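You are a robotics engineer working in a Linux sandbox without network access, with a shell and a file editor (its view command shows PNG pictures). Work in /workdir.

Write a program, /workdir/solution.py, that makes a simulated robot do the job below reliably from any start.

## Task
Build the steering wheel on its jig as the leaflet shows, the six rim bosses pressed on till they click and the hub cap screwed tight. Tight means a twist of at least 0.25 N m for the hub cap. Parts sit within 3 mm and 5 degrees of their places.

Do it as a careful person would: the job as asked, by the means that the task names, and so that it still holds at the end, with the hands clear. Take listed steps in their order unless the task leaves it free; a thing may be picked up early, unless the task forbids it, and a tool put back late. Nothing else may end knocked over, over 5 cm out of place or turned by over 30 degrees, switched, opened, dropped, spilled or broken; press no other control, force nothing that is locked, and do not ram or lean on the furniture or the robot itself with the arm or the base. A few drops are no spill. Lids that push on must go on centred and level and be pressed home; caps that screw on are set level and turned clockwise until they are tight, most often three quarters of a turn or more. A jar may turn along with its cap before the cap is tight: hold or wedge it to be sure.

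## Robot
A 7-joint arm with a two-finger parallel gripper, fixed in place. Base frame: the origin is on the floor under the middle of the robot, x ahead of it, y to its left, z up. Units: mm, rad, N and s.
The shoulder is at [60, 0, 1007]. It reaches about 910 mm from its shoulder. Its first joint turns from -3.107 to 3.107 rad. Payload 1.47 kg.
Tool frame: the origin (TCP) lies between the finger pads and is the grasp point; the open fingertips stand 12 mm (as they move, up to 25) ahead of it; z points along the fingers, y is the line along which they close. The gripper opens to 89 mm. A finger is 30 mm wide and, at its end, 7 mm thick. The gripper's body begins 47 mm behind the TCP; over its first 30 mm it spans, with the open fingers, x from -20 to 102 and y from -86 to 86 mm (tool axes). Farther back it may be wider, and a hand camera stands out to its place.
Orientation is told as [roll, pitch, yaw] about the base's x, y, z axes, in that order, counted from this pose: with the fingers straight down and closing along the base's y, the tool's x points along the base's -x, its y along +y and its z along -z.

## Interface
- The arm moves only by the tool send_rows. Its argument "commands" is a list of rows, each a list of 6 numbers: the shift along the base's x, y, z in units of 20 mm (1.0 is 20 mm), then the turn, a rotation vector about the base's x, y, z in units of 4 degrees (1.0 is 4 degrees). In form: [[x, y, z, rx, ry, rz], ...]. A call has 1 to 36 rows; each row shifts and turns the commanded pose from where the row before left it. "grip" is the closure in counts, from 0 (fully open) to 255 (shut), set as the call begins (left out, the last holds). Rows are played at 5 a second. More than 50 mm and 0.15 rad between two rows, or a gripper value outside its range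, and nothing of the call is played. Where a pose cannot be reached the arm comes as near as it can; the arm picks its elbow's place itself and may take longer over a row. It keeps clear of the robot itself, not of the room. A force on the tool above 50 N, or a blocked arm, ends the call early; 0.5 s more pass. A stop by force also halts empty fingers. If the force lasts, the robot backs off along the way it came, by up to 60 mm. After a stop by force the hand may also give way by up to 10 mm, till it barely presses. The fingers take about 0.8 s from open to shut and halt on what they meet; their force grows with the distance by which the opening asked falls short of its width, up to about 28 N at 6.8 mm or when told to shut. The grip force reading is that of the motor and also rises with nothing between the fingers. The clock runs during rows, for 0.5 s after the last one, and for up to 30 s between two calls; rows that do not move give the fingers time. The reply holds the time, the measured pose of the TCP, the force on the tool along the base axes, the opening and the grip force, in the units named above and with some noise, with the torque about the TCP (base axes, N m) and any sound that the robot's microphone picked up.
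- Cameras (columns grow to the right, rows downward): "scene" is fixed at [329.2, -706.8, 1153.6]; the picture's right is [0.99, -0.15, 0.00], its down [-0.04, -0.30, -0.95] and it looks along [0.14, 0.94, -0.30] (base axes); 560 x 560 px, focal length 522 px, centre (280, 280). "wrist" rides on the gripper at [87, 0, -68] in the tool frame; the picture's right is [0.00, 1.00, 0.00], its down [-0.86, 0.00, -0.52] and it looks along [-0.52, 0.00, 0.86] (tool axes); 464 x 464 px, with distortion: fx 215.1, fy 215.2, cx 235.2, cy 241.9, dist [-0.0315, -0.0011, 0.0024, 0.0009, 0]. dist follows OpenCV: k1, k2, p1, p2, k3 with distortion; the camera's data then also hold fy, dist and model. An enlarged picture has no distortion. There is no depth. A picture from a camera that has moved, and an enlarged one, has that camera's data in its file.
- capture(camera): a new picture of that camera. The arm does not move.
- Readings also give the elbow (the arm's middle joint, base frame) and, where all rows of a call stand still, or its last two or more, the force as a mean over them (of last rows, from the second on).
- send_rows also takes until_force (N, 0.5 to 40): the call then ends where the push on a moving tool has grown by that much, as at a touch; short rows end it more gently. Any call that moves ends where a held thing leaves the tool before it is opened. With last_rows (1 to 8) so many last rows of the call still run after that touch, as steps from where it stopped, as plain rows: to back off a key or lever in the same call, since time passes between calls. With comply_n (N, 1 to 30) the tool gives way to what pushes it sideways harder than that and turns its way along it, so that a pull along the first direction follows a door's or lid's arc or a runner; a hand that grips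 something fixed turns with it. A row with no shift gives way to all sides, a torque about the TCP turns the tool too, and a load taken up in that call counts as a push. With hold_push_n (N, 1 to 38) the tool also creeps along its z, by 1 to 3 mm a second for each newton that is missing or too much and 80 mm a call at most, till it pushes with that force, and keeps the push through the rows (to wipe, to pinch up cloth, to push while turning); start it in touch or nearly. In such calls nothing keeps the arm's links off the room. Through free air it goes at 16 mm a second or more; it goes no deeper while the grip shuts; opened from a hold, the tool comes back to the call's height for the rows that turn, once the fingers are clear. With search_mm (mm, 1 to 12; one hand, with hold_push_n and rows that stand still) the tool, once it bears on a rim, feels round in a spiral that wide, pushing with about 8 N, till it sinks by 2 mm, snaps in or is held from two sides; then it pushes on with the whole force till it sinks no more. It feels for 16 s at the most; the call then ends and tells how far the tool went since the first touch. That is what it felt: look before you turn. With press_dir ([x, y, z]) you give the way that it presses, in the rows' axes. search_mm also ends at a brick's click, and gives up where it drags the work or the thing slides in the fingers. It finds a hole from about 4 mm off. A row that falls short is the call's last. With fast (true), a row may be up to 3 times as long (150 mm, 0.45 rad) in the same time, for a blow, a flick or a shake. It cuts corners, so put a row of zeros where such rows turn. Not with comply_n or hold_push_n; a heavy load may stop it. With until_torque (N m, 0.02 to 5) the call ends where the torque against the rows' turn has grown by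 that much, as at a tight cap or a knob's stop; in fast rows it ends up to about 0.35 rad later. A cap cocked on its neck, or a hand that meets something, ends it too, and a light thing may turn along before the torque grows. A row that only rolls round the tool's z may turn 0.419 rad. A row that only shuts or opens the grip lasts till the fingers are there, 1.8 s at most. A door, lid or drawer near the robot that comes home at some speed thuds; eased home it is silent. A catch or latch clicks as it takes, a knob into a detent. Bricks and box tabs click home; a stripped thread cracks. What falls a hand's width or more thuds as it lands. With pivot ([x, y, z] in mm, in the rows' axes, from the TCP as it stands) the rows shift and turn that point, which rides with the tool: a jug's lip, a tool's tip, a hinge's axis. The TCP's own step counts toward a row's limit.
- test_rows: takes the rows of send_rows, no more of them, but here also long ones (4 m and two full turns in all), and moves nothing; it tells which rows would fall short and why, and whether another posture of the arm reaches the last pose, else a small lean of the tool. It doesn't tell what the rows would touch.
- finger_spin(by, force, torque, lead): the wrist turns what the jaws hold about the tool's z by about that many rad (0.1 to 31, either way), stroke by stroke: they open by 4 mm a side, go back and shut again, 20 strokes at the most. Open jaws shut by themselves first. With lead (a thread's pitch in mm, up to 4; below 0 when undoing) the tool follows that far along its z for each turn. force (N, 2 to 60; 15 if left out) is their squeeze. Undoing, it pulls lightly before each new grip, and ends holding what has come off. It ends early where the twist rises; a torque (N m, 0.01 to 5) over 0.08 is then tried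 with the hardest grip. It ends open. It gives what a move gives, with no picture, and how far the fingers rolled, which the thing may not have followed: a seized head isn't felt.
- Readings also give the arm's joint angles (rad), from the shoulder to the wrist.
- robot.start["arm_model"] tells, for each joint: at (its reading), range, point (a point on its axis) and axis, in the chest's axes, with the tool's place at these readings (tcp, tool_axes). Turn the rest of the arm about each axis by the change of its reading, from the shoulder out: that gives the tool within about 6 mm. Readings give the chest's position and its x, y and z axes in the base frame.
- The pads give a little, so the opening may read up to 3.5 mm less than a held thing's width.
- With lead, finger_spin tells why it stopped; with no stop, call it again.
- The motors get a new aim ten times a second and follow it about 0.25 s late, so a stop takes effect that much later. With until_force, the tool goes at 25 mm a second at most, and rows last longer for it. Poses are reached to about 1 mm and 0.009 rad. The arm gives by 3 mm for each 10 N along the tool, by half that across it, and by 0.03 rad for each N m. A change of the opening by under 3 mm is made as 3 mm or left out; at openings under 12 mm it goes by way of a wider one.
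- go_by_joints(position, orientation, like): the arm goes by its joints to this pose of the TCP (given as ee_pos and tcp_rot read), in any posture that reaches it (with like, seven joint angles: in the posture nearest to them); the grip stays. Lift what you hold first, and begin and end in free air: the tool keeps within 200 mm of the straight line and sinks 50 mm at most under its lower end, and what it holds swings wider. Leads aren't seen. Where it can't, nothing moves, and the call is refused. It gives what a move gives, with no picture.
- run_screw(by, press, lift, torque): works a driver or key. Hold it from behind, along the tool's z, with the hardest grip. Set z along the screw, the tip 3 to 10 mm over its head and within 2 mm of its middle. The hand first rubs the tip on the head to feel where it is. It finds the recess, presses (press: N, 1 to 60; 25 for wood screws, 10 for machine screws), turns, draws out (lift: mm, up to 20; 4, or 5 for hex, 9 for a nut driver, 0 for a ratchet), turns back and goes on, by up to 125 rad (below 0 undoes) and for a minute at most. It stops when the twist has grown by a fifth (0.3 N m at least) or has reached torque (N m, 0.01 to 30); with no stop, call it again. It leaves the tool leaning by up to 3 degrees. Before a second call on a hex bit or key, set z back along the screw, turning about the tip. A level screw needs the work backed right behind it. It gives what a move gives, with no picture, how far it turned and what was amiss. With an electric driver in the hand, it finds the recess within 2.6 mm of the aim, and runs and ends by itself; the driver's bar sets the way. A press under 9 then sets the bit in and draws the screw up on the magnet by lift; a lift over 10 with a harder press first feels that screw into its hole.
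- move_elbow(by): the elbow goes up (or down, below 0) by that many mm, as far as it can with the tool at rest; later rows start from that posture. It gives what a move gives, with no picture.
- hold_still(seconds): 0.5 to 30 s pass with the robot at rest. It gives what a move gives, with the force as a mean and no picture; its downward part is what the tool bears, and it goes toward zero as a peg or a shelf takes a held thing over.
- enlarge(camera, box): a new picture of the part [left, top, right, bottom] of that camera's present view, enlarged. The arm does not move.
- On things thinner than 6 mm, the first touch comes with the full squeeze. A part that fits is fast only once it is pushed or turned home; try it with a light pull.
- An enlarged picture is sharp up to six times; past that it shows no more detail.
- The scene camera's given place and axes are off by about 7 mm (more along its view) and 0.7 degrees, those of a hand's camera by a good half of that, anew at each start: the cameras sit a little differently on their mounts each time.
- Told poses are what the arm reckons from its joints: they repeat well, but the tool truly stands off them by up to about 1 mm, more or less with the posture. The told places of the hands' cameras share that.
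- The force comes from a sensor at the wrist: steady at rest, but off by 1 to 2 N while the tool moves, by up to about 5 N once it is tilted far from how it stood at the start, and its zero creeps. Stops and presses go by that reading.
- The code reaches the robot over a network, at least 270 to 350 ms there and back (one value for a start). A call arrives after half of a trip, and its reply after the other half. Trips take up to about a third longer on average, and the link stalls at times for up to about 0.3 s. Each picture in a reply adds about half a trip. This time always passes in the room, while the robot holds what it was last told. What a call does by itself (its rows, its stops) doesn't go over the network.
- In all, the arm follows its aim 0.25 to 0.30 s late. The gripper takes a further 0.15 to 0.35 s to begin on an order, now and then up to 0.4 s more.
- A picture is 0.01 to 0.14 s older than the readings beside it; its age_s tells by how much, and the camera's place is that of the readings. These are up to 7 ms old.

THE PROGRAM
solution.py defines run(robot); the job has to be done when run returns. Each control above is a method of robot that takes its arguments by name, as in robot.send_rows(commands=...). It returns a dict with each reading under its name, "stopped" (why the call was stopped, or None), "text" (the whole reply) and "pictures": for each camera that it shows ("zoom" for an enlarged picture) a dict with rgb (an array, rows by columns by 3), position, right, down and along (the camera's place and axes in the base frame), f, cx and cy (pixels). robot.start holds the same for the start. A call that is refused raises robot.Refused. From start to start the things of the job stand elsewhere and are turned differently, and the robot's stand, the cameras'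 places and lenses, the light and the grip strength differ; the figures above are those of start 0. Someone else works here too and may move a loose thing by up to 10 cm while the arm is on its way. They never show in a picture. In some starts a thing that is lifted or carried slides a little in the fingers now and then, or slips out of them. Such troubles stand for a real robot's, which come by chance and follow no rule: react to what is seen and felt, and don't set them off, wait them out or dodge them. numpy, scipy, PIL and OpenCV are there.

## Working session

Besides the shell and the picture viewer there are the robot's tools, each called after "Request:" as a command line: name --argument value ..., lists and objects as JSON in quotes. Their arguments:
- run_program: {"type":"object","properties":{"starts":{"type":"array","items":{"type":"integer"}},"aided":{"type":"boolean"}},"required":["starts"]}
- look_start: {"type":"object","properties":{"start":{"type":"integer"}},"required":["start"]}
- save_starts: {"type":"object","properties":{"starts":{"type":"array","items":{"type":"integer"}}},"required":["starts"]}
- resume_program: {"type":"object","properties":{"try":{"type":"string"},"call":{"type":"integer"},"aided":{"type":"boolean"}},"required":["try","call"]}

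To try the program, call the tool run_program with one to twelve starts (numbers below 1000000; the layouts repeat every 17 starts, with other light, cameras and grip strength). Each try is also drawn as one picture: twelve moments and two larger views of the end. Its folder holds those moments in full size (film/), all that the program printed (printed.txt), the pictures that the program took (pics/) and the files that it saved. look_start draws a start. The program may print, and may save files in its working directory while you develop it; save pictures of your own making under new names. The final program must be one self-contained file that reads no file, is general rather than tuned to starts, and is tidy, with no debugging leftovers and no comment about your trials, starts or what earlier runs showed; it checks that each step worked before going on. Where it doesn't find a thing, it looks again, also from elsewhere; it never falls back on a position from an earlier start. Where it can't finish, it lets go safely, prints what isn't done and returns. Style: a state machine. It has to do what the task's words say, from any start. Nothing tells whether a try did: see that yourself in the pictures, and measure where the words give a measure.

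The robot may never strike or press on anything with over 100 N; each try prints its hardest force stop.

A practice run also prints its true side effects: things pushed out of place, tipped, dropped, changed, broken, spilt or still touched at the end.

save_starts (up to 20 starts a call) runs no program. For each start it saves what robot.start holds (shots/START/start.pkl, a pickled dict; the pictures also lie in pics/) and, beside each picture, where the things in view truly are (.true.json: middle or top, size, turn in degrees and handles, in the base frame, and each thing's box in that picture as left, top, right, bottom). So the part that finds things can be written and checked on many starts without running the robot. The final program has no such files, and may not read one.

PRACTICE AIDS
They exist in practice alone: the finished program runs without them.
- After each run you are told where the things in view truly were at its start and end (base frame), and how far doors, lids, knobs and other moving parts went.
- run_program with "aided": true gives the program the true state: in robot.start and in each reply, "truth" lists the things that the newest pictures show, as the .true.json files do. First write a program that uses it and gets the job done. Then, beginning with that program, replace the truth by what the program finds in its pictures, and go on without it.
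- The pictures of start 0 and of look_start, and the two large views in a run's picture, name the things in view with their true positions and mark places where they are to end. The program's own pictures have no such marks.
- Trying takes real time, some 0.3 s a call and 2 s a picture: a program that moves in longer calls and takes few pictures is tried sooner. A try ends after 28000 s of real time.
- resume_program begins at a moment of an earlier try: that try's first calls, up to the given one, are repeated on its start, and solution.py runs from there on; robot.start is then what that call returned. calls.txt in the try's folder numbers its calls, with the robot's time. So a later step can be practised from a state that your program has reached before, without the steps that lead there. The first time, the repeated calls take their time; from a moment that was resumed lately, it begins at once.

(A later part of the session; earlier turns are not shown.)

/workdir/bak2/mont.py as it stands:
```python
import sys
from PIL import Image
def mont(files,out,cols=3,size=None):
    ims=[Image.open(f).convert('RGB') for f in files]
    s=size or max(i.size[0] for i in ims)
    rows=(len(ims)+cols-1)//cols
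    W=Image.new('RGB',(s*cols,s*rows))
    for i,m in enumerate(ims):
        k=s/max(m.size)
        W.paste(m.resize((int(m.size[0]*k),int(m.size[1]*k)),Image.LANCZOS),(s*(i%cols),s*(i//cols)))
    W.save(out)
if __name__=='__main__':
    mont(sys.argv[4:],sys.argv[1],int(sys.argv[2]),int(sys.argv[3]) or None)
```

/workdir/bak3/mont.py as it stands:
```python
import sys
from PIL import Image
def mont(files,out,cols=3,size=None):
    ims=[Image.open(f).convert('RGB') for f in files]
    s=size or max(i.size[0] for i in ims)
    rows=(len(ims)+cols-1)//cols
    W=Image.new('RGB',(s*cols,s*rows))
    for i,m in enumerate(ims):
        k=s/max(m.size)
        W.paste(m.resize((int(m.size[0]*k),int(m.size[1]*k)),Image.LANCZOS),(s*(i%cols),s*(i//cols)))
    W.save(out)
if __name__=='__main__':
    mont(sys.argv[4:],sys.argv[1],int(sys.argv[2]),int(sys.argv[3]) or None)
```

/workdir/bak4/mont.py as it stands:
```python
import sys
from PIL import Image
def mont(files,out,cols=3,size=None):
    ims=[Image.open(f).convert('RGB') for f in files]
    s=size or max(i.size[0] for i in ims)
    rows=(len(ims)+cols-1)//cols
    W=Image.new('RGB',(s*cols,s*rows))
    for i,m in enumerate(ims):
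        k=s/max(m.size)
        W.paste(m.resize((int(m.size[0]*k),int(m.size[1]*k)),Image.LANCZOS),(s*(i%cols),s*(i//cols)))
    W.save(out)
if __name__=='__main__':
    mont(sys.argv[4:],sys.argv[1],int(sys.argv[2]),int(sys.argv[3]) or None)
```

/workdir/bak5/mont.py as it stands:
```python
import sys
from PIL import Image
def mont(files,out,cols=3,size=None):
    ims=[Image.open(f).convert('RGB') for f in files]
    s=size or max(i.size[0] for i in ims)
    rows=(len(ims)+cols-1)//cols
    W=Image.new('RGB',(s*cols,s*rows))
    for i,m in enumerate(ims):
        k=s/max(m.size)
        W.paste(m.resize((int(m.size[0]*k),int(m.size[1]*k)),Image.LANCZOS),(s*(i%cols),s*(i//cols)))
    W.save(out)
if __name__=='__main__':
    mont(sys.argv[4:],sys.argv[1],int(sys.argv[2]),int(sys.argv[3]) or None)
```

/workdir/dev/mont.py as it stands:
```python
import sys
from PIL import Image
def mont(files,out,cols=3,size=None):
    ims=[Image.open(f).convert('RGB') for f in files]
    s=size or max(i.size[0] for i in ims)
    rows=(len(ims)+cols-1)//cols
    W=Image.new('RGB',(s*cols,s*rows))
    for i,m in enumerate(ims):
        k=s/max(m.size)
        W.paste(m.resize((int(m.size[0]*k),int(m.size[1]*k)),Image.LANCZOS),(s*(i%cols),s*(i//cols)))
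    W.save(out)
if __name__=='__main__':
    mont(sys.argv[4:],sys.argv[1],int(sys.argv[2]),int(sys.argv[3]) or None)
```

Request:
run_program --starts '[2001,2002,2003,2004,2005,2006,2007,2008,2009,2010,2011,2012]'

```text
start 2001: the program ran to its end; ended at 1324 s after 676 calls; force stops 0; side effects: none; picture: runs/048_start2001/film.png
truly, at the start (base frame, mm): wheel spoke middle [383.0, 481.0, 753.0], turned -105.0 degrees; wheel spoke middle [262.0, 525.0, 753.0], turned -82.0 degrees; wheel spoke middle [516.0, 634.0, 753.0], turned -90.0 degrees; wheel spoke middle [368.0, 329.0, 753.0], turned -160.0 degrees; wheel spoke middle [581.0, 475.0, 753.0], turned -178.0 degrees; wheel spoke middle [622.0, 621.0, 753.0], turned -123.0 degrees; rim segment middle [318.0, -122.0, 750.0], turned -171.0 degrees; rim segment middle [609.0, -207.0, 750.0], turned -106.0 degrees; rim segment middle [449.0, -398.0, 750.0], turned 78.0 degrees; rim segment middle [285.0, 15.0, 750.0], turned 165.0 degrees; rim segment middle [513.0, -207.0, 750.0], turned 1.0 degrees; rim segment middle [684.0, -318.0, 750.0], turned -91.0 degrees; rim boss middle [378.0, -253.0, 746.0], turned -40.0 degrees; rim boss middle [417.0, -163.0, 746.0], turned -128.0 degrees; rim boss middle [303.0, -368.0, 746.0], turned -175.0 degrees; rim boss middle [506.0, -317.0, 746.0], turned 139.0 degrees
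truly, at the end (base frame, mm): wheel spoke middle [357.0, 102.0, 771.0], turned -150.0 degrees; wheel spoke middle [522.0, 197.0, 771.0], turned 30.0 degrees; wheel spoke middle [440.0, 54.0, 771.0], turned -90.0 degrees; wheel spoke middle [358.0, 197.0, 771.0], turned 150.0 degrees; wheel spoke middle [522.0, 102.0, 771.0], turned -30.0 degrees; wheel spoke middle [440.0, 245.0, 771.0], turned 90.0 degrees; rim segment middle [543.0, 149.0, 768.0], turned 0.0 degrees; rim segment middle [492.0, 60.0, 768.0], turned -60.0 degrees; rim segment middle [492.0, 239.0, 768.0], turned 60.0 degrees; rim segment middle [388.0, 239.0, 768.0], turned 120.0 degrees; rim segment middle [337.0, 150.0, 768.0], turned 179.0 degrees; rim segment middle [388.0, 60.0, 768.0], turned -120.0 degrees; rim boss middle [533.0, 204.0, 784.0], turned 31.0 degrees; rim boss middle [440.0, 42.0, 784.0], turned -99.0 degrees; rim boss middle [533.0, 96.0, 784.0], turned -99.0 degrees; rim boss middle [347.0, 204.0, 784.0], turned -160.0 degrees
PARK: a move fell short: stopped in row 1: the held thing left the tool; the commanded pose is now the measured one
CARRY: a move fell short: stopped in row 4: the held thing left the tool; the commanded pose is now the measured one
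GRIP: a move fell short: stopped in row 4: the held thing left the tool; the commanded pose is now the measured one
PARK: the rim segment isn't where it was
spoke: done
rim segment: done
rim boss: done
hub cap: done

start 2002: the program ran to its end; ended at 991 s after 500 calls; force stops 0; side effects: none; picture: runs/048_start2002/film.png
truly, at the start (base frame, mm): wheel spoke middle [420.0, 166.0, 753.0], turned -173.0 degrees; wheel spoke middle [377.0, 305.0, 753.0], turned 179.0 degrees; wheel spoke middle [371.0, 412.0, 753.0], turned 175.0 degrees; wheel spoke middle [572.0, 270.0, 753.0], turned -175.0 degrees; wheel spoke middle [553.0, 358.0, 753.0], turned 175.0 degrees; wheel spoke middle [563.0, 516.0, 753.0], turned -57.0 degrees; rim segment middle [335.0, -202.0, 750.0], turned -115.0 degrees; rim segment middle [339.0, -289.0, 750.0], turned -85.0 degrees; rim segment middle [344.0, -551.0, 750.0], turned 172.0 degrees; rim segment middle [523.0, -210.0, 750.0], turned 5.0 degrees; rim segment middle [603.0, -352.0, 750.0], turned 39.0 degrees; rim segment middle [610.0, -186.0, 750.0], turned -172.0 degrees; rim boss middle [278.0, -413.0, 746.0], turned -13.0 degrees; rim boss middle [300.0, -365.0, 746.0], turned -157.0 degrees; rim boss middle [691.0, -309.0, 746.0], turned 136.0 degrees; rim boss middle [718.0, -381.0, 746.0], turned 91.0 degrees
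truly, at the end (base frame, mm): wheel spoke middle [358.0, -48.0, 771.0], turned -150.0 degrees; wheel spoke middle [440.0, -95.0, 771.0], turned -90.0 degrees; wheel spoke middle [522.0, 48.0, 771.0], turned 30.0 degrees; wheel spoke middle [357.0, 47.0, 771.0], turned 150.0 degrees; wheel spoke middle [522.0, -47.0, 771.0], turned -30.0 degrees; wheel spoke middle [440.0, 96.0, 771.0], turned 90.0 degrees; rim segment middle [388.0, -90.0, 768.0], turned -120.0 degrees; rim segment middle [543.0, 0.0, 768.0], turned 0.0 degrees; rim segment middle [492.0, -89.0, 768.0], turned -60.0 degrees; rim segment middle [492.0, 90.0, 768.0], turned 60.0 degrees; rim segment middle [389.0, 90.0, 768.0], turned 120.0 degrees; rim segment middle [337.0, 0.0, 768.0], turned -179.0 degrees; rim boss middle [440.0, -108.0, 784.0], turned 31.0 degrees; rim boss middle [440.0, 108.0, 784.0], turned -82.0 degrees; rim boss middle [346.0, 54.0, 784.0], turned -178.0 degrees; rim boss middle [533.0, -54.0, 784.0], turned 120.0 degrees
GRIP: the spoke has been moved
spoke: done
rim segment: done
rim boss: done
hub cap: done

start 2003: the program ran to its end; ended at 931 s after 510 calls; force stops 0; side effects: none; picture: runs/048_start2003/film.png
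truly, at the start (base frame, mm): wheel spoke middle [385.0, 660.0, 753.0], turned -171.0 degrees; wheel spoke middle [361.0, 382.0, 753.0], turned -51.0 degrees; wheel spoke middle [376.0, 531.0, 753.0], turned 174.0 degrees; wheel spoke middle [536.0, 411.0, 753.0], turned -171.0 degrees; wheel spoke middle [550.0, 491.0, 753.0], turned -180.0 degrees; wheel spoke middle [586.0, 621.0, 753.0], turned -151.0 degrees; rim segment middle [319.0, -49.0, 750.0], turned -173.0 degrees; rim segment middle [338.0, -157.0, 750.0], turned -92.0 degrees; rim segment middle [382.0, -222.0, 750.0], turned -80.0 degrees; rim segment middle [603.0, -47.0, 750.0], turned 66.0 degrees; rim segment middle [422.0, -18.0, 750.0], turned 89.0 degrees; rim segment middle [660.0, -385.0, 750.0], turned 6.0 degrees; rim boss middle [520.0, -152.0, 746.0], turned -83.0 degrees; rim boss middle [485.0, -86.0, 746.0], turned -84.0 degrees; rim boss middle [272.0, 60.0, 746.0], turned 136.0 degrees; rim boss middle [400.0, -281.0, 746.0], turned -94.0 degrees
truly, at the end (base frame, mm): wheel spoke middle [440.0, 55.0, 771.0], turned -90.0 degrees; wheel spoke middle [522.0, 198.0, 771.0], turned 30.0 degrees; wheel spoke middle [522.0, 103.0, 771.0], turned -30.0 degrees; wheel spoke middle [357.0, 102.0, 771.0], turned -150.0 degrees; wheel spoke middle [357.0, 197.0, 771.0], turned 150.0 degrees; wheel spoke middle [440.0, 246.0, 771.0], turned 90.0 degrees; rim segment middle [337.0, 150.0, 768.0], turned 180.0 degrees; rim segment middle [492.0, 61.0, 768.0], turned -60.0 degrees; rim segment middle [388.0, 60.0, 768.0], turned -119.0 degrees; rim segment middle [491.0, 240.0, 768.0], turned 60.0 degrees; rim segment middle [388.0, 239.0, 768.0], turned 120.0 degrees; rim segment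 middle [543.0, 150.0, 768.0], turned 0.0 degrees; rim boss middle [533.0, 96.0, 784.0], turned -55.0 degrees; rim boss middle [346.0, 204.0, 784.0], turned -40.0 degrees; rim boss middle [346.0, 96.0, 784.0], turned 137.0 degrees; rim boss middle [440.0, 42.0, 784.0], turned -49.0 degrees
spoke: done
rim segment: done
rim boss: done
hub cap: done

start 2004: the program ran to its end; ended at 908 s after 495 calls; force stops 0; side effects: none; picture: runs/048_start2004/film.png
truly, at the start (base frame, mm): wheel spoke middle [70.0, 535.0, 753.0], turned -44.0 degrees; wheel spoke middle [180.0, 408.0, 753.0], turned -113.0 degrees; wheel spoke middle [-28.0, 529.0, 753.0], turned 132.0 degrees; wheel spoke middle [299.0, 676.0, 753.0], turned 48.0 degrees; wheel spoke middle [132.0, 661.0, 753.0], turned -156.0 degrees; wheel spoke middle [-54.0, 686.0, 753.0], turned 43.0 degrees; rim segment middle [551.0, 10.0, 750.0], turned 140.0 degrees; rim segment middle [568.0, 386.0, 750.0], turned -46.0 degrees; rim segment middle [750.0, 342.0, 750.0], turned -9.0 degrees; rim segment middle [509.0, 223.0, 750.0], turned -162.0 degrees; rim segment middle [653.0, -95.0, 750.0], turned 58.0 degrees; rim segment middle [673.0, 121.0, 750.0], turned 110.0 degrees; rim boss middle [501.0, 37.0, 746.0], turned -136.0 degrees; rim boss middle [440.0, 173.0, 746.0], turned -2.0 degrees; rim boss middle [350.0, 156.0, 746.0], turned -138.0 degrees; rim boss middle [768.0, 84.0, 746.0], turned -53.0 degrees
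truly, at the end (base frame, mm): wheel spoke middle [254.0, 321.0, 771.0], turned -165.0 degrees; wheel spoke middle [321.0, 254.0, 771.0], turned -105.0 degrees; wheel spoke middle [438.0, 371.0, 771.0], turned 15.0 degrees; wheel spoke middle [371.0, 438.0, 771.0], turned 75.0 degrees; wheel spoke middle [413.0, 279.0, 771.0], turned -45.0 degrees; wheel spoke middle [279.0, 414.0, 771.0], turned 135.0 degrees; rim segment middle [274.0, 273.0, 768.0], turned -135.0 degrees; rim segment middle [373.0, 247.0, 768.0], turned -75.0 degrees; rim segment middle [419.0, 419.0, 768.0], turned 45.0 degrees; rim segment middle [446.0, 319.0, 768.0], turned -15.0 degrees; rim segment middle [320.0, 446.0, 768.0], turned 105.0 degrees; rim segment middle [247.0, 373.0, 768.0], turned 165.0 degrees; rim boss middle [318.0, 242.0, 784.0], turned -91.0 degrees; rim boss middle [270.0, 423.0, 784.0], turned 26.0 degrees; rim boss middle [242.0, 318.0, 784.0], turned -108.0 degrees; rim boss middle [422.0, 270.0, 784.0], turned -23.0 degrees
spoke: done
rim segment: done
rim boss: done
hub cap: done

start 2005: the program ran to its end; ended at 1078 s after 574 calls; force stops 0; side effects: none; picture: runs/048_start2005/film.png
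truly, at the start (base frame, mm): wheel spoke middle [327.0, 218.0, 753.0], turned -80.0 degrees; wheel spoke middle [384.0, 347.0, 753.0], turned -177.0 degrees; wheel spoke middle [378.0, 506.0, 753.0], turned 140.0 degrees; wheel spoke middle [541.0, 261.0, 753.0], turned -178.0 degrees; wheel spoke middle [654.0, 341.0, 753.0], turned 171.0 degrees; wheel spoke middle [548.0, 458.0, 753.0], turned -159.0 degrees; rim segment middle [352.0, -233.0, 750.0], turned -85.0 degrees; rim segment middle [601.0, -339.0, 750.0], turned -63.0 degrees; rim segment middle [372.0, -366.0, 750.0], turned 22.0 degrees; rim segment middle [543.0, -488.0, 750.0], turned -3.0 degrees; rim segment middle [461.0, -283.0, 750.0], turned 169.0 degrees; rim segment middle [565.0, -223.0, 750.0], turned -150.0 degrees; rim boss middle [287.0, -161.0, 746.0], turned 63.0 degrees; rim boss middle [312.0, -453.0, 746.0], turned -174.0 degrees; rim boss middle [354.0, -153.0, 746.0], turned -163.0 degrees; rim boss middle [369.0, -489.0, 746.0], turned -75.0 degrees
truly, at the end (base frame, mm): wheel spoke middle [522.0, -47.0, 771.0], turned -30.0 degrees; wheel spoke middle [440.0, 96.0, 771.0], turned 90.0 degrees; wheel spoke middle [523.0, 48.0, 771.0], turned 30.0 degrees; wheel spoke middle [358.0, 47.0, 771.0], turned 150.0 degrees; wheel spoke middle [440.0, -95.0, 771.0], turned -90.0 degrees; wheel spoke middle [357.0, -47.0, 771.0], turned -150.0 degrees; rim segment middle [492.0, -89.0, 768.0], turned -60.0 degrees; rim segment middle [544.0, 0.0, 768.0], turned -1.0 degrees; rim segment middle [389.0, 90.0, 768.0], turned 120.0 degrees; rim segment middle [492.0, 90.0, 768.0], turned 60.0 degrees; rim segment middle [337.0, 0.0, 768.0], turned 180.0 degrees; rim segment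 middle [388.0, -89.0, 768.0], turned -120.0 degrees; rim boss middle [346.0, -54.0, 784.0], turned 79.0 degrees; rim boss middle [440.0, -107.0, 784.0], turned -126.0 degrees; rim boss middle [347.0, 54.0, 784.0], turned -147.0 degrees; rim boss middle [440.0, 109.0, 784.0], turned 1.0 degrees
INSERT: the spoke has slid in the hand
CARRY: a move fell short: stopped in row 5: the held thing left the tool; the commanded pose is now the measured one
CARRY: a move fell short: stopped in row 8: the held thing left the tool; the commanded pose is now the measured one
spoke: done
rim segment: done
rim boss: done
hub cap: done

start 2006: the program ran to its end; ended at 935 s after 506 calls; force stops 0; side effects: none; picture: runs/048_start2006/film.png
truly, at the start (base frame, mm): wheel spoke middle [128.0, 434.0, 753.0], turned 108.0 degrees; wheel spoke middle [29.0, 527.0, 753.0], turned -134.0 degrees; wheel spoke middle [-30.0, 705.0, 753.0], turned -33.0 degrees; wheel spoke middle [232.0, 601.0, 753.0], turned -131.0 degrees; wheel spoke middle [174.0, 643.0, 753.0], turned -135.0 degrees; wheel spoke middle [76.0, 789.0, 753.0], turned -178.0 degrees; rim segment middle [582.0, -10.0, 750.0], turned -41.0 degrees; rim segment middle [549.0, 286.0, 750.0], turned 6.0 degrees; rim segment middle [497.0, 58.0, 750.0], turned 87.0 degrees; rim segment middle [574.0, 169.0, 750.0], turned 140.0 degrees; rim segment middle [773.0, 235.0, 750.0], turned -114.0 degrees; rim segment middle [719.0, -83.0, 750.0], turned 135.0 degrees; rim boss middle [596.0, 93.0, 746.0], turned 96.0 degrees; rim boss middle [391.0, 97.0, 746.0], turned 121.0 degrees; rim boss middle [723.0, 115.0, 746.0], turned 141.0 degrees; rim boss middle [634.0, 247.0, 746.0], turned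 88.0 degrees
truly, at the end (base frame, mm): wheel spoke middle [371.0, 438.0, 771.0], turned 75.0 degrees; wheel spoke middle [439.0, 371.0, 771.0], turned 15.0 degrees; wheel spoke middle [414.0, 279.0, 771.0], turned -45.0 degrees; wheel spoke middle [322.0, 254.0, 771.0], turned -105.0 degrees; wheel spoke middle [254.0, 321.0, 771.0], turned -165.0 degrees; wheel spoke middle [279.0, 413.0, 771.0], turned 135.0 degrees; rim segment middle [373.0, 247.0, 768.0], turned -75.0 degrees; rim segment middle [447.0, 320.0, 768.0], turned -15.0 degrees; rim segment middle [247.0, 373.0, 768.0], turned 165.0 degrees; rim segment middle [320.0, 446.0, 768.0], turned 105.0 degrees; rim segment middle [420.0, 420.0, 768.0], turned 45.0 degrees; rim segment middle [274.0, 274.0, 768.0], turned -135.0 degrees; rim boss middle [374.0, 450.0, 784.0], turned 142.0 degrees; rim boss middle [451.0, 374.0, 784.0], turned 152.0 degrees; rim boss middle [270.0, 422.0, 784.0], turned -173.0 degrees; rim boss middle [423.0, 270.0, 784.0], turned 88.0 degrees
GRIP: a move fell short: stopped in row 4: the held thing left the tool; the commanded pose is now the measured one
spoke: done
rim segment: done
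rim boss: done
hub cap: done

start 2007: the program ran to its end; ended at 882 s after 488 calls; force stops 0; side effects: none; picture: runs/048_start2007/film.png
truly, at the start (base frame, mm): wheel spoke middle [345.0, 309.0, 753.0], turned -179.0 degrees; wheel spoke middle [369.0, 403.0, 753.0], turned -169.0 degrees; wheel spoke middle [370.0, 574.0, 753.0], turned -59.0 degrees; wheel spoke middle [690.0, 367.0, 753.0], turned -77.0 degrees; wheel spoke middle [298.0, 184.0, 753.0], turned 55.0 degrees; wheel spoke middle [513.0, 591.0, 753.0], turned -97.0 degrees; rim segment middle [405.0, -507.0, 750.0], turned 167.0 degrees; rim segment middle [318.0, -309.0, 750.0], turned 2.0 degrees; rim segment middle [456.0, -276.0, 750.0], turned 128.0 degrees; rim segment middle [472.0, -173.0, 750.0], turned -97.0 degrees; rim segment middle [317.0, -184.0, 750.0], turned 102.0 degrees; rim segment middle [664.0, -267.0, 750.0], turned -113.0 degrees; rim boss middle [499.0, -373.0, 746.0], turned 163.0 degrees; rim boss middle [325.0, -83.0, 746.0], turned 55.0 degrees; rim boss middle [564.0, -244.0, 746.0], turned 164.0 degrees; rim boss middle [371.0, -331.0, 746.0], turned 81.0 degrees
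truly, at the end (base frame, mm): wheel spoke middle [357.0, 98.0, 771.0], turned 150.0 degrees; wheel spoke middle [358.0, 2.0, 771.0], turned -150.0 degrees; wheel spoke middle [522.0, 2.0, 771.0], turned -30.0 degrees; wheel spoke middle [440.0, 145.0, 771.0], turned 90.0 degrees; wheel spoke middle [522.0, 97.0, 771.0], turned 30.0 degrees; wheel spoke middle [440.0, -45.0, 771.0], turned -90.0 degrees; rim segment middle [492.0, -39.0, 768.0], turned -60.0 degrees; rim segment middle [388.0, 140.0, 768.0], turned 120.0 degrees; rim segment middle [337.0, 50.0, 768.0], turned -180.0 degrees; rim segment middle [388.0, -39.0, 768.0], turned -120.0 degrees; rim segment middle [492.0, 139.0, 768.0], turned 60.0 degrees; rim segment middle [543.0, 50.0, 768.0], turned 0.0 degrees; rim boss middle [440.0, -58.0, 784.0], turned -167.0 degrees; rim boss middle [533.0, 104.0, 784.0], turned 86.0 degrees; rim boss middle [346.0, 104.0, 784.0], turned -151.0 degrees; rim boss middle [347.0, -4.0, 784.0], turned 125.0 degrees
LOOK: the spoke isn't where it was
spoke: done
rim segment: done
rim boss: done
hub cap: done

start 2008: the program ran to its end; ended at 951 s after 481 calls; force stops 0; side effects: none; picture: runs/048_start2008/film.png
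truly, at the start (base frame, mm): wheel spoke middle [581.0, 521.0, 753.0], turned 18.0 degrees; wheel spoke middle [360.0, 355.0, 753.0], turned -167.0 degrees; wheel spoke middle [341.0, 529.0, 753.0], turned 124.0 degrees; wheel spoke middle [562.0, 220.0, 753.0], turned -154.0 degrees; wheel spoke middle [545.0, 325.0, 753.0], turned 178.0 degrees; wheel spoke middle [624.0, 427.0, 753.0], turned 178.0 degrees; rim segment middle [340.0, -177.0, 750.0], turned -174.0 degrees; rim segment middle [326.0, -509.0, 750.0], turned 17.0 degrees; rim segment middle [621.0, -139.0, 750.0], turned 112.0 degrees; rim segment middle [614.0, -229.0, 750.0], turned -98.0 degrees; rim segment middle [675.0, -445.0, 750.0], turned 164.0 degrees; rim segment middle [465.0, -419.0, 750.0], turned -153.0 degrees; rim boss middle [336.0, -294.0, 746.0], turned 29.0 degrees; rim boss middle [284.0, -205.0, 746.0], turned 11.0 degrees; rim boss middle [637.0, -350.0, 746.0], turned -33.0 degrees; rim boss middle [462.0, -279.0, 746.0], turned -108.0 degrees
truly, at the end (base frame, mm): wheel spoke middle [440.0, 96.0, 771.0], turned 90.0 degrees; wheel spoke middle [522.0, -47.0, 771.0], turned -30.0 degrees; wheel spoke middle [522.0, 48.0, 771.0], turned 30.0 degrees; wheel spoke middle [358.0, -47.0, 771.0], turned -150.0 degrees; wheel spoke middle [357.0, 48.0, 771.0], turned 150.0 degrees; wheel spoke middle [440.0, -95.0, 771.0], turned -90.0 degrees; rim segment middle [337.0, 0.0, 768.0], turned -180.0 degrees; rim segment middle [389.0, 90.0, 768.0], turned 120.0 degrees; rim segment middle [492.0, 90.0, 768.0], turned 60.0 degrees; rim segment middle [388.0, -89.0, 768.0], turned -120.0 degrees; rim segment middle [544.0, 1.0, 768.0], turned 0.0 degrees; rim segment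 middle [492.0, -89.0, 768.0], turned -60.0 degrees; rim boss middle [440.0, -107.0, 784.0], turned 58.0 degrees; rim boss middle [347.0, -53.0, 784.0], turned 41.0 degrees; rim boss middle [440.0, 109.0, 784.0], turned 14.0 degrees; rim boss middle [346.0, 54.0, 784.0], turned -61.0 degrees
GRIP: a move fell short: stopped in row 4: the held thing left the tool; the commanded pose is now the measured one
spoke: done
rim segment: done
rim boss: done
hub cap: done

start 2009: the program ran to its end; ended at 927 s after 511 calls; force stops 0; side effects: none; picture: runs/048_start2009/film.png
truly, at the start (base frame, mm): wheel spoke middle [128.0, 438.0, 753.0], turned -137.0 degrees; wheel spoke middle [61.0, 536.0, 753.0], turned -110.0 degrees; wheel spoke middle [-9.0, 624.0, 753.0], turned 36.0 degrees; wheel spoke middle [239.0, 427.0, 753.0], turned 32.0 degrees; wheel spoke middle [298.0, 640.0, 753.0], turned -136.0 degrees; wheel spoke middle [198.0, 763.0, 753.0], turned 160.0 degrees; rim segment middle [387.0, 110.0, 750.0], turned 0.0 degrees; rim segment middle [510.0, 72.0, 750.0], turned 110.0 degrees; rim segment middle [556.0, -16.0, 750.0], turned -30.0 degrees; rim segment middle [619.0, 353.0, 750.0], turned 147.0 degrees; rim segment middle [769.0, -76.0, 750.0], turned -34.0 degrees; rim segment middle [719.0, 135.0, 750.0], turned -34.0 degrees; rim boss middle [596.0, -95.0, 746.0], turned 21.0 degrees; rim boss middle [833.0, 272.0, 746.0], turned -61.0 degrees; rim boss middle [667.0, 185.0, 746.0], turned 17.0 degrees; rim boss middle [749.0, 45.0, 746.0], turned 36.0 degrees
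truly, at the end (base frame, mm): wheel spoke middle [314.0, 378.0, 771.0], turned 135.0 degrees; wheel spoke middle [290.0, 287.0, 771.0], turned -165.0 degrees; wheel spoke middle [406.0, 402.0, 771.0], turned 75.0 degrees; wheel spoke middle [473.0, 335.0, 771.0], turned 15.0 degrees; wheel spoke middle [357.0, 219.0, 771.0], turned -105.0 degrees; wheel spoke middle [449.0, 244.0, 771.0], turned -45.0 degrees; rim segment middle [309.0, 238.0, 768.0], turned -135.0 degrees; rim segment middle [282.0, 338.0, 768.0], turned 165.0 degrees; rim segment middle [482.0, 284.0, 768.0], turned -15.0 degrees; rim segment middle [355.0, 411.0, 768.0], turned 105.0 degrees; rim segment middle [454.0, 383.0, 768.0], turned 45.0 degrees; rim segment middle [408.0, 211.0, 768.0], turned -74.0 degrees; rim boss middle [486.0, 339.0, 784.0], turned 81.0 degrees; rim boss middle [277.0, 283.0, 784.0], turned -30.0 degrees; rim boss middle [410.0, 415.0, 784.0], turned 45.0 degrees; rim boss middle [354.0, 207.0, 784.0], turned 66.0 degrees
spoke: done
rim segment: done
rim boss: done
hub cap: done

start 2010: the program ran to its end; ended at 970 s after 516 calls; force stops 0; side effects: none; picture: runs/048_start2010/film.png
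truly, at the start (base frame, mm): wheel spoke middle [356.0, 347.0, 753.0], turned -156.0 degrees; wheel spoke middle [373.0, 498.0, 753.0], turned 172.0 degrees; wheel spoke middle [370.0, 624.0, 753.0], turned 162.0 degrees; wheel spoke middle [573.0, 407.0, 753.0], turned -173.0 degrees; wheel spoke middle [612.0, 492.0, 753.0], turned 180.0 degrees; wheel spoke middle [537.0, 636.0, 753.0], turned 49.0 degrees; rim segment middle [331.0, -396.0, 750.0], turned -16.0 degrees; rim segment middle [479.0, -193.0, 750.0], turned -71.0 degrees; rim segment middle [616.0, -150.0, 750.0], turned 131.0 degrees; rim segment middle [465.0, -56.0, 750.0], turned -55.0 degrees; rim segment middle [632.0, 50.0, 750.0], turned -159.0 degrees; rim segment middle [565.0, -300.0, 750.0], turned 83.0 degrees; rim boss middle [418.0, -300.0, 746.0], turned 7.0 degrees; rim boss middle [324.0, -270.0, 746.0], turned -5.0 degrees; rim boss middle [319.0, 12.0, 746.0], turned 103.0 degrees; rim boss middle [364.0, -45.0, 746.0], turned 40.0 degrees
truly, at the end (base frame, mm): wheel spoke middle [357.0, 102.0, 771.0], turned -150.0 degrees; wheel spoke middle [522.0, 102.0, 771.0], turned -30.0 degrees; wheel spoke middle [523.0, 198.0, 771.0], turned 30.0 degrees; wheel spoke middle [358.0, 197.0, 771.0], turned 150.0 degrees; wheel spoke middle [440.0, 55.0, 771.0], turned -90.0 degrees; wheel spoke middle [440.0, 245.0, 771.0], turned 90.0 degrees; rim segment middle [492.0, 240.0, 768.0], turned 60.0 degrees; rim segment middle [388.0, 61.0, 768.0], turned -120.0 degrees; rim segment middle [337.0, 150.0, 768.0], turned 180.0 degrees; rim segment middle [491.0, 60.0, 768.0], turned -60.0 degrees; rim segment middle [543.0, 151.0, 768.0], turned 0.0 degrees; rim segment middle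 [388.0, 239.0, 768.0], turned 120.0 degrees; rim boss middle [533.0, 96.0, 784.0], turned 67.0 degrees; rim boss middle [346.0, 96.0, 784.0], turned 53.0 degrees; rim boss middle [440.0, 258.0, 784.0], turned 136.0 degrees; rim boss middle [347.0, 204.0, 784.0], turned 86.0 degrees
spoke: done
rim segment: done
rim boss: done
hub cap: done

start 2011: the program ran to its end; ended at 983 s after 506 calls; force stops 0; side effects: none; picture: runs/048_start2011/film.png
truly, at the start (base frame, mm): wheel spoke middle [186.0, 414.0, 753.0], turned -12.0 degrees; wheel spoke middle [44.0, 516.0, 753.0], turned -131.0 degrees; wheel spoke middle [-66.0, 641.0, 753.0], turned -100.0 degrees; wheel spoke middle [309.0, 605.0, 753.0], turned 40.0 degrees; wheel spoke middle [224.0, 630.0, 753.0], turned -137.0 degrees; wheel spoke middle [128.0, 725.0, 753.0], turned 105.0 degrees; rim segment middle [383.0, 80.0, 750.0], turned 17.0 degrees; rim segment middle [527.0, 9.0, 750.0], turned 83.0 degrees; rim segment middle [798.0, -11.0, 750.0], turned -157.0 degrees; rim segment middle [785.0, 273.0, 750.0], turned -37.0 degrees; rim segment middle [616.0, 356.0, 750.0], turned 34.0 degrees; rim segment middle [486.0, 153.0, 750.0], turned -111.0 degrees; rim boss middle [656.0, 144.0, 746.0], turned -99.0 degrees; rim boss middle [664.0, -10.0, 746.0], turned -30.0 degrees; rim boss middle [830.0, 144.0, 746.0], turned 158.0 degrees; rim boss middle [529.0, 210.0, 746.0], turned 124.0 degrees
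truly, at the end (base frame, mm): wheel spoke middle [449.0, 244.0, 771.0], turned -45.0 degrees; wheel spoke middle [314.0, 378.0, 771.0], turned 135.0 degrees; wheel spoke middle [289.0, 286.0, 771.0], turned -165.0 degrees; wheel spoke middle [406.0, 402.0, 771.0], turned 75.0 degrees; wheel spoke middle [357.0, 219.0, 771.0], turned -105.0 degrees; wheel spoke middle [473.0, 335.0, 771.0], turned 15.0 degrees; rim segment middle [355.0, 411.0, 768.0], turned 105.0 degrees; rim segment middle [282.0, 337.0, 768.0], turned 164.0 degrees; rim segment middle [308.0, 238.0, 768.0], turned -135.0 degrees; rim segment middle [455.0, 384.0, 768.0], turned 45.0 degrees; rim segment middle [482.0, 285.0, 768.0], turned -15.0 degrees; rim segment middle [408.0, 211.0, 768.0], turned -75.0 degrees; rim boss middle [305.0, 387.0, 784.0], turned -53.0 degrees; rim boss middle [459.0, 235.0, 784.0], turned -1.0 degrees; rim boss middle [277.0, 283.0, 784.0], turned -157.0 degrees; rim boss middle [410.0, 415.0, 784.0], turned 139.0 degrees
spoke: done
rim segment: done
rim boss: done
hub cap: done

start 2012: the program ran to its end; ended at 943 s after 527 calls; force stops 0; side effects: none; picture: runs/048_start2012/film.png
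truly, at the start (base frame, mm): wheel spoke middle [359.0, 253.0, 753.0], turned -179.0 degrees; wheel spoke middle [458.0, 530.0, 753.0], turned 4.0 degrees; wheel spoke middle [347.0, 393.0, 753.0], turned 58.0 degrees; wheel spoke middle [621.0, 247.0, 753.0], turned 172.0 degrees; wheel spoke middle [346.0, 181.0, 753.0], turned -176.0 degrees; wheel spoke middle [603.0, 400.0, 753.0], turned -39.0 degrees; rim segment middle [361.0, -194.0, 750.0], turned -128.0 degrees; rim segment middle [351.0, -334.0, 750.0], turned 150.0 degrees; rim segment middle [552.0, -520.0, 750.0], turned -29.0 degrees; rim segment middle [490.0, -209.0, 750.0], turned 78.0 degrees; rim segment middle [636.0, -18.0, 750.0], turned -5.0 degrees; rim segment middle [559.0, -377.0, 750.0], turned -98.0 degrees; rim boss middle [445.0, -390.0, 746.0], turned 80.0 degrees; rim boss middle [477.0, -306.0, 746.0], turned 154.0 degrees; rim boss middle [645.0, -225.0, 746.0], turned 31.0 degrees; rim boss middle [699.0, -515.0, 746.0], turned 0.0 degrees
truly, at the end (base frame, mm): wheel spoke middle [440.0, 96.0, 771.0], turned 90.0 degrees; wheel spoke middle [522.0, -47.0, 771.0], turned -30.0 degrees; wheel spoke middle [523.0, 48.0, 771.0], turned 30.0 degrees; wheel spoke middle [357.0, -48.0, 771.0], turned -150.0 degrees; wheel spoke middle [357.0, 48.0, 771.0], turned 150.0 degrees; wheel spoke middle [440.0, -95.0, 771.0], turned -90.0 degrees; rim segment middle [388.0, -90.0, 768.0], turned -120.0 degrees; rim segment middle [337.0, 0.0, 768.0], turned 180.0 degrees; rim segment middle [544.0, 0.0, 768.0], turned -1.0 degrees; rim segment middle [388.0, 90.0, 768.0], turned 119.0 degrees; rim segment middle [493.0, 90.0, 768.0], turned 60.0 degrees; rim segment middle [492.0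, -90.0, 768.0], turned -60.0 degrees; rim boss middle [440.0, -108.0, 784.0], turned 110.0 degrees; rim boss middle [346.0, -54.0, 784.0], turned 167.0 degrees; rim boss middle [346.0, 54.0, 784.0], turned 90.0 degrees; rim boss middle [533.0, -54.0, 784.0], turned 45.0 degrees
INSERT: the spoke stays 4.9 mm over its seat
INSERT: the hub cap stays 6.2 mm over its seat
spoke: done
rim segment: done
rim boss: done
hub cap: done
```

```bash
cd /workdir/runs; cmp ../solution.py 048_start2012/solution.py && echo same file; grep -l "NOT" 048_*/printed.txt; cat 048_*/printed.txt | grep -c "left the tool"; grep -l "left the tool" 048_*/printed.txt | wc -l; for s in 048_*; do echo -n "$(grep -c finger_spin $s/calls.txt) "; done; echo; python /workdir/dev/mont.py /tmp/m.jpg 4 420 $(for s in 048_*; do ls $s/pics/*_zoom.png | sort -V | tail -1; done)
```

```text
same file
7
4
2 2 2 2 2 2 2 2 2 2 2 2 
```

View /tmp/m.jpg

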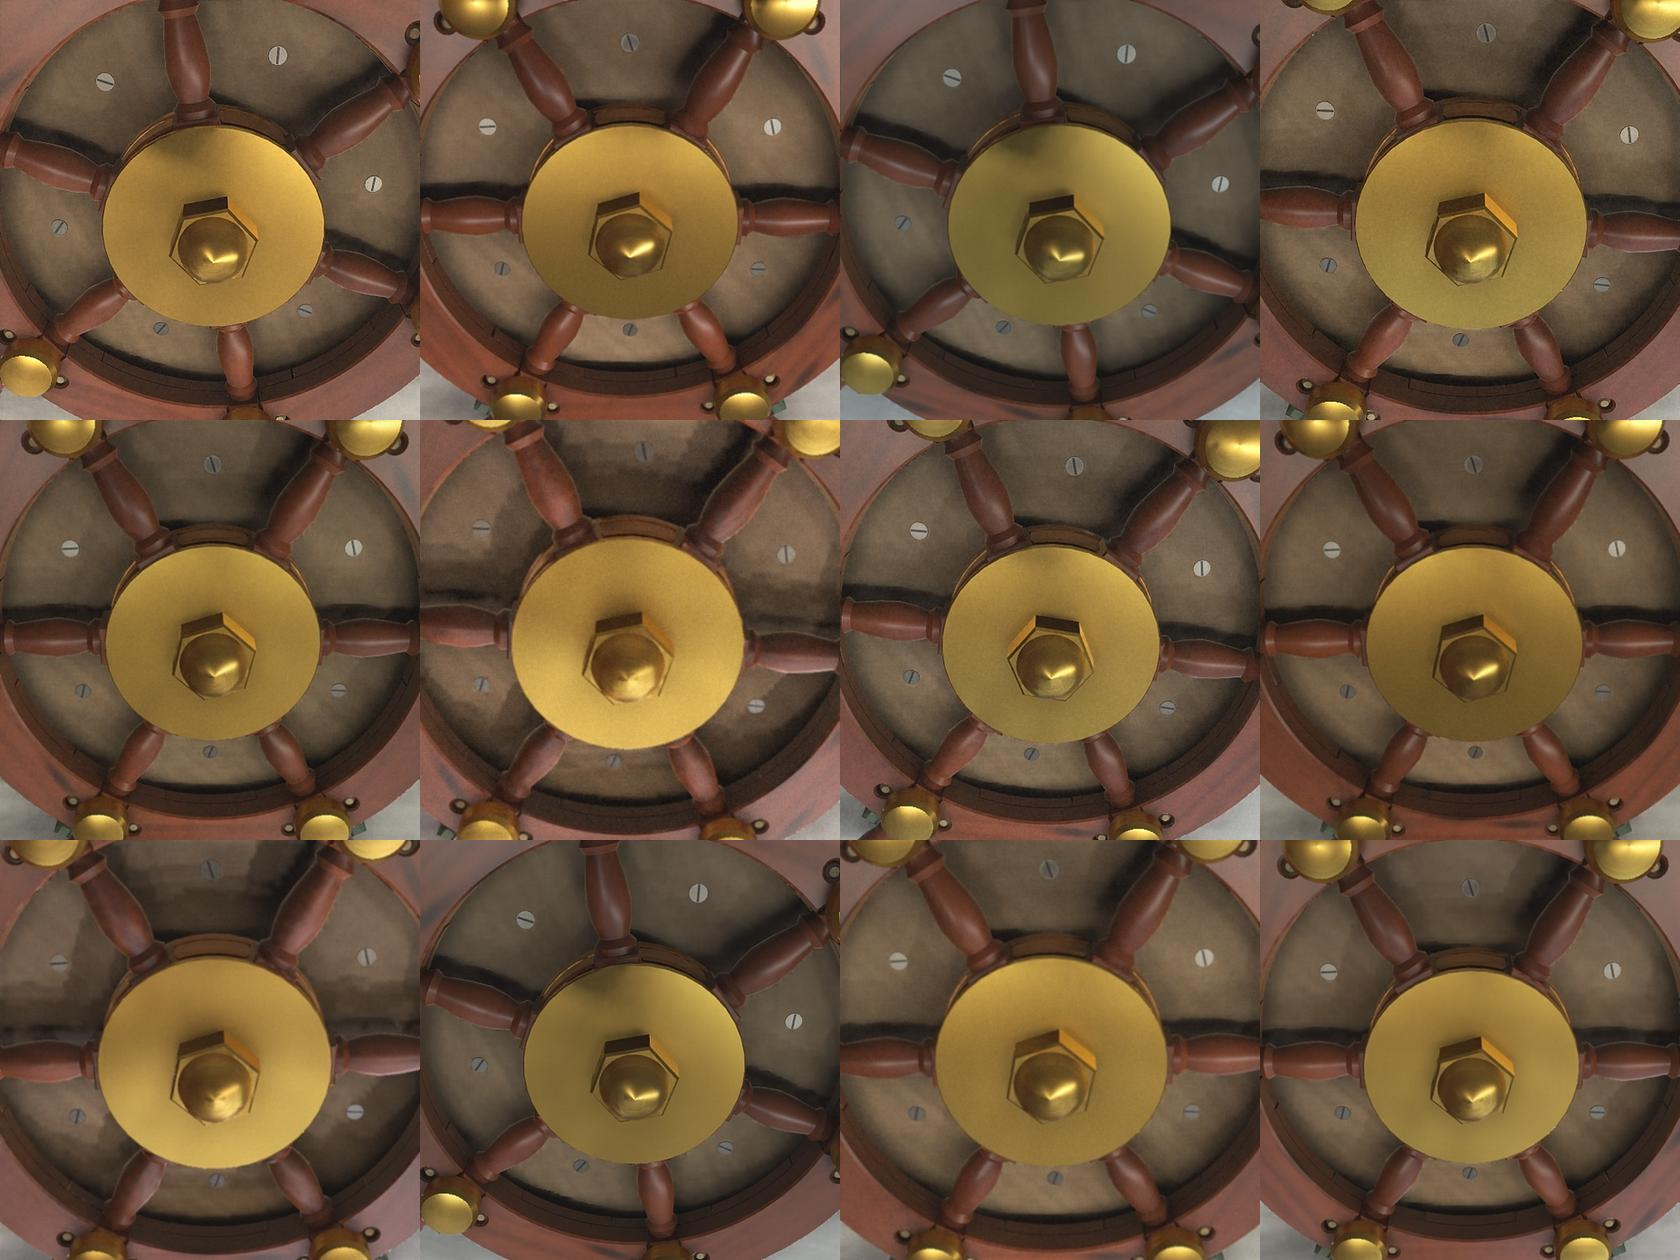

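```bash
cd /workdir/runs; python - <<'E'
import glob, cv2, numpy as np
ims = []
for s in sorted(glob.glob('048_*')):
    f = sorted(glob.glob(s + '/pics/*_wrist.png'), key=lambda p: int(p.split('/')[-1].split('_')[0]))[-1]
    im = cv2.imread(f)[60:380, 72:392]
    im = cv2.resize(im, (400, 400), interpolation=cv2.INTER_CUBIC)
    cv2.putText(im, s[-4:] + ' ' + f.split('/')[-1], (4, 16), 0, 0.55, (0, 255, 255), 2); ims.append(im)
cv2.imwrite('/tmp/m2.jpg', np.vstack([np.hstack(ims[i:i + 4]) for i in (0, 4, 8)]))
E
```

```text
(no output)
```

View /tmp/m2.jpg

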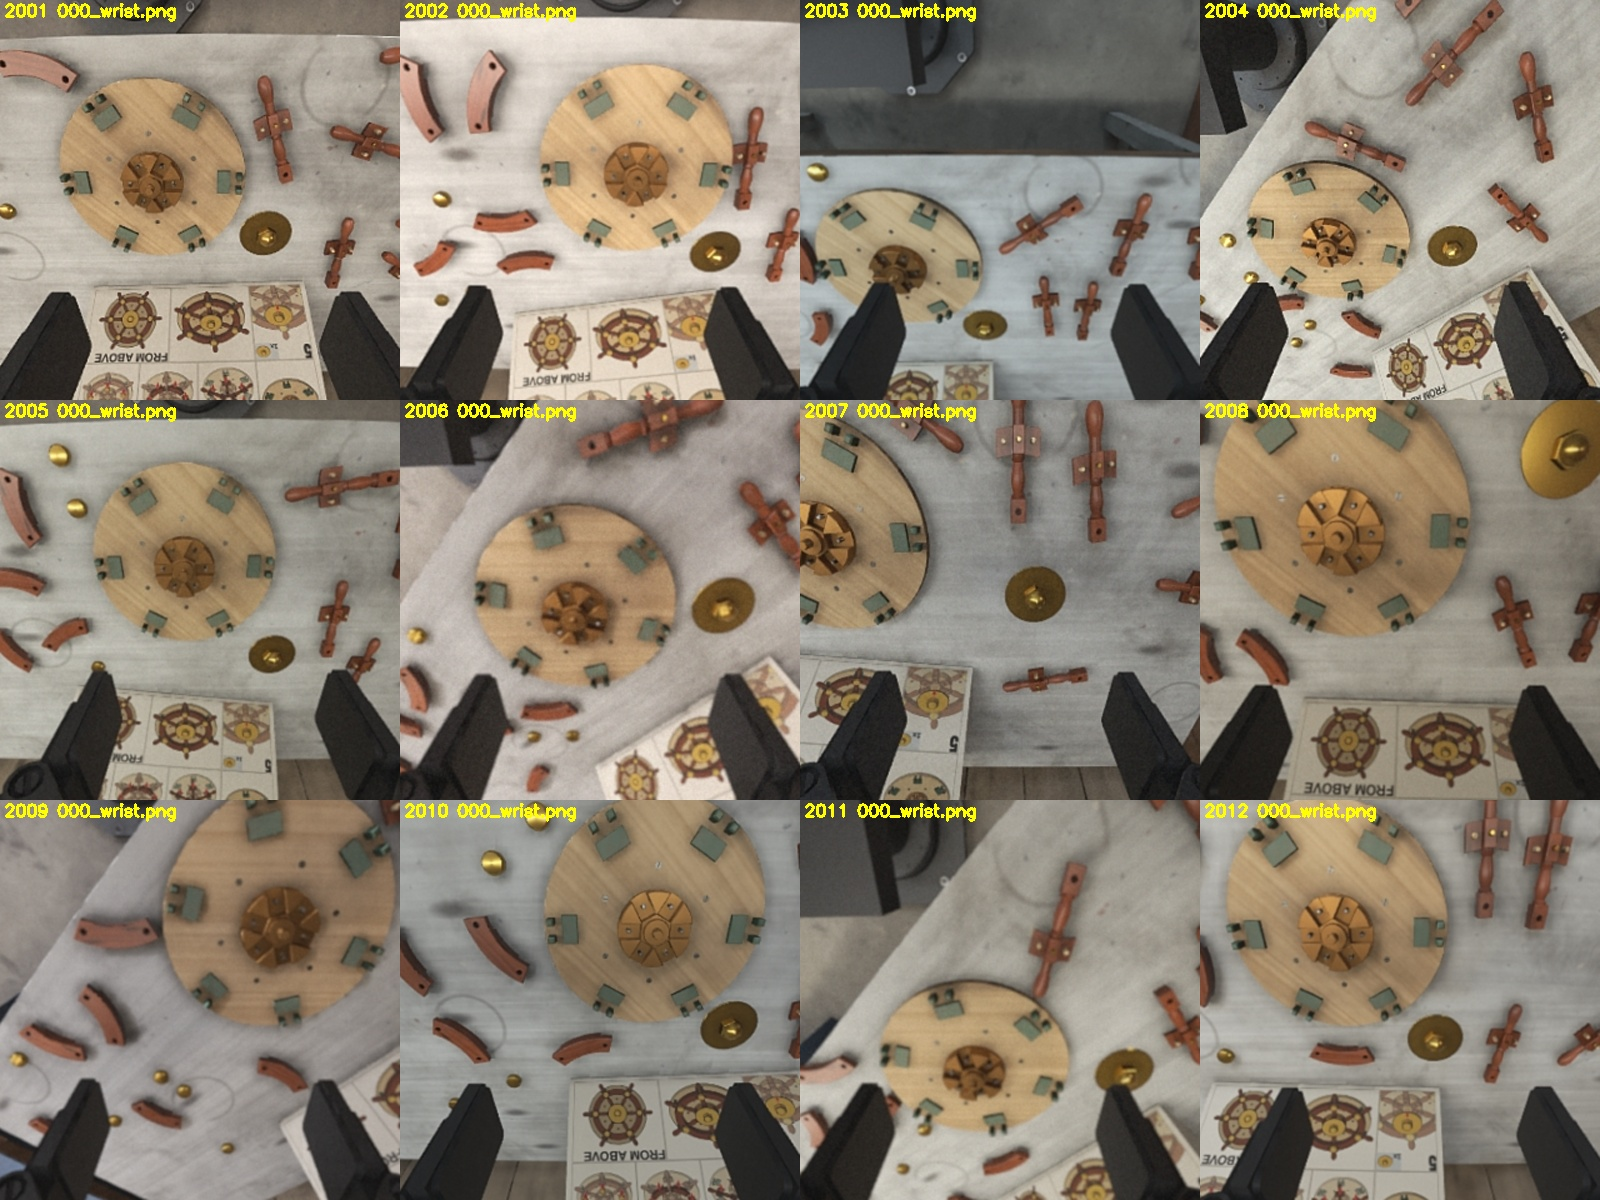

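```bash
cd /workdir/runs; python - <<'E'
import glob, cv2, numpy as np
ims = []
for s in sorted(glob.glob('048_*')):
    im = cv2.resize(cv2.imread(s + '/film.png')[670:920, 835:1085], (420, 420), interpolation=cv2.INTER_CUBIC)
    cv2.putText(im, s[-4:], (4, 16), 0, 0.6, (255, 255, 255), 2); ims.append(im)
cv2.imwrite('/tmp/m2.jpg', np.vstack([np.hstack(ims[i:i + 4]) for i in (0, 4, 8)]))
E
```

```text
(no output)
```

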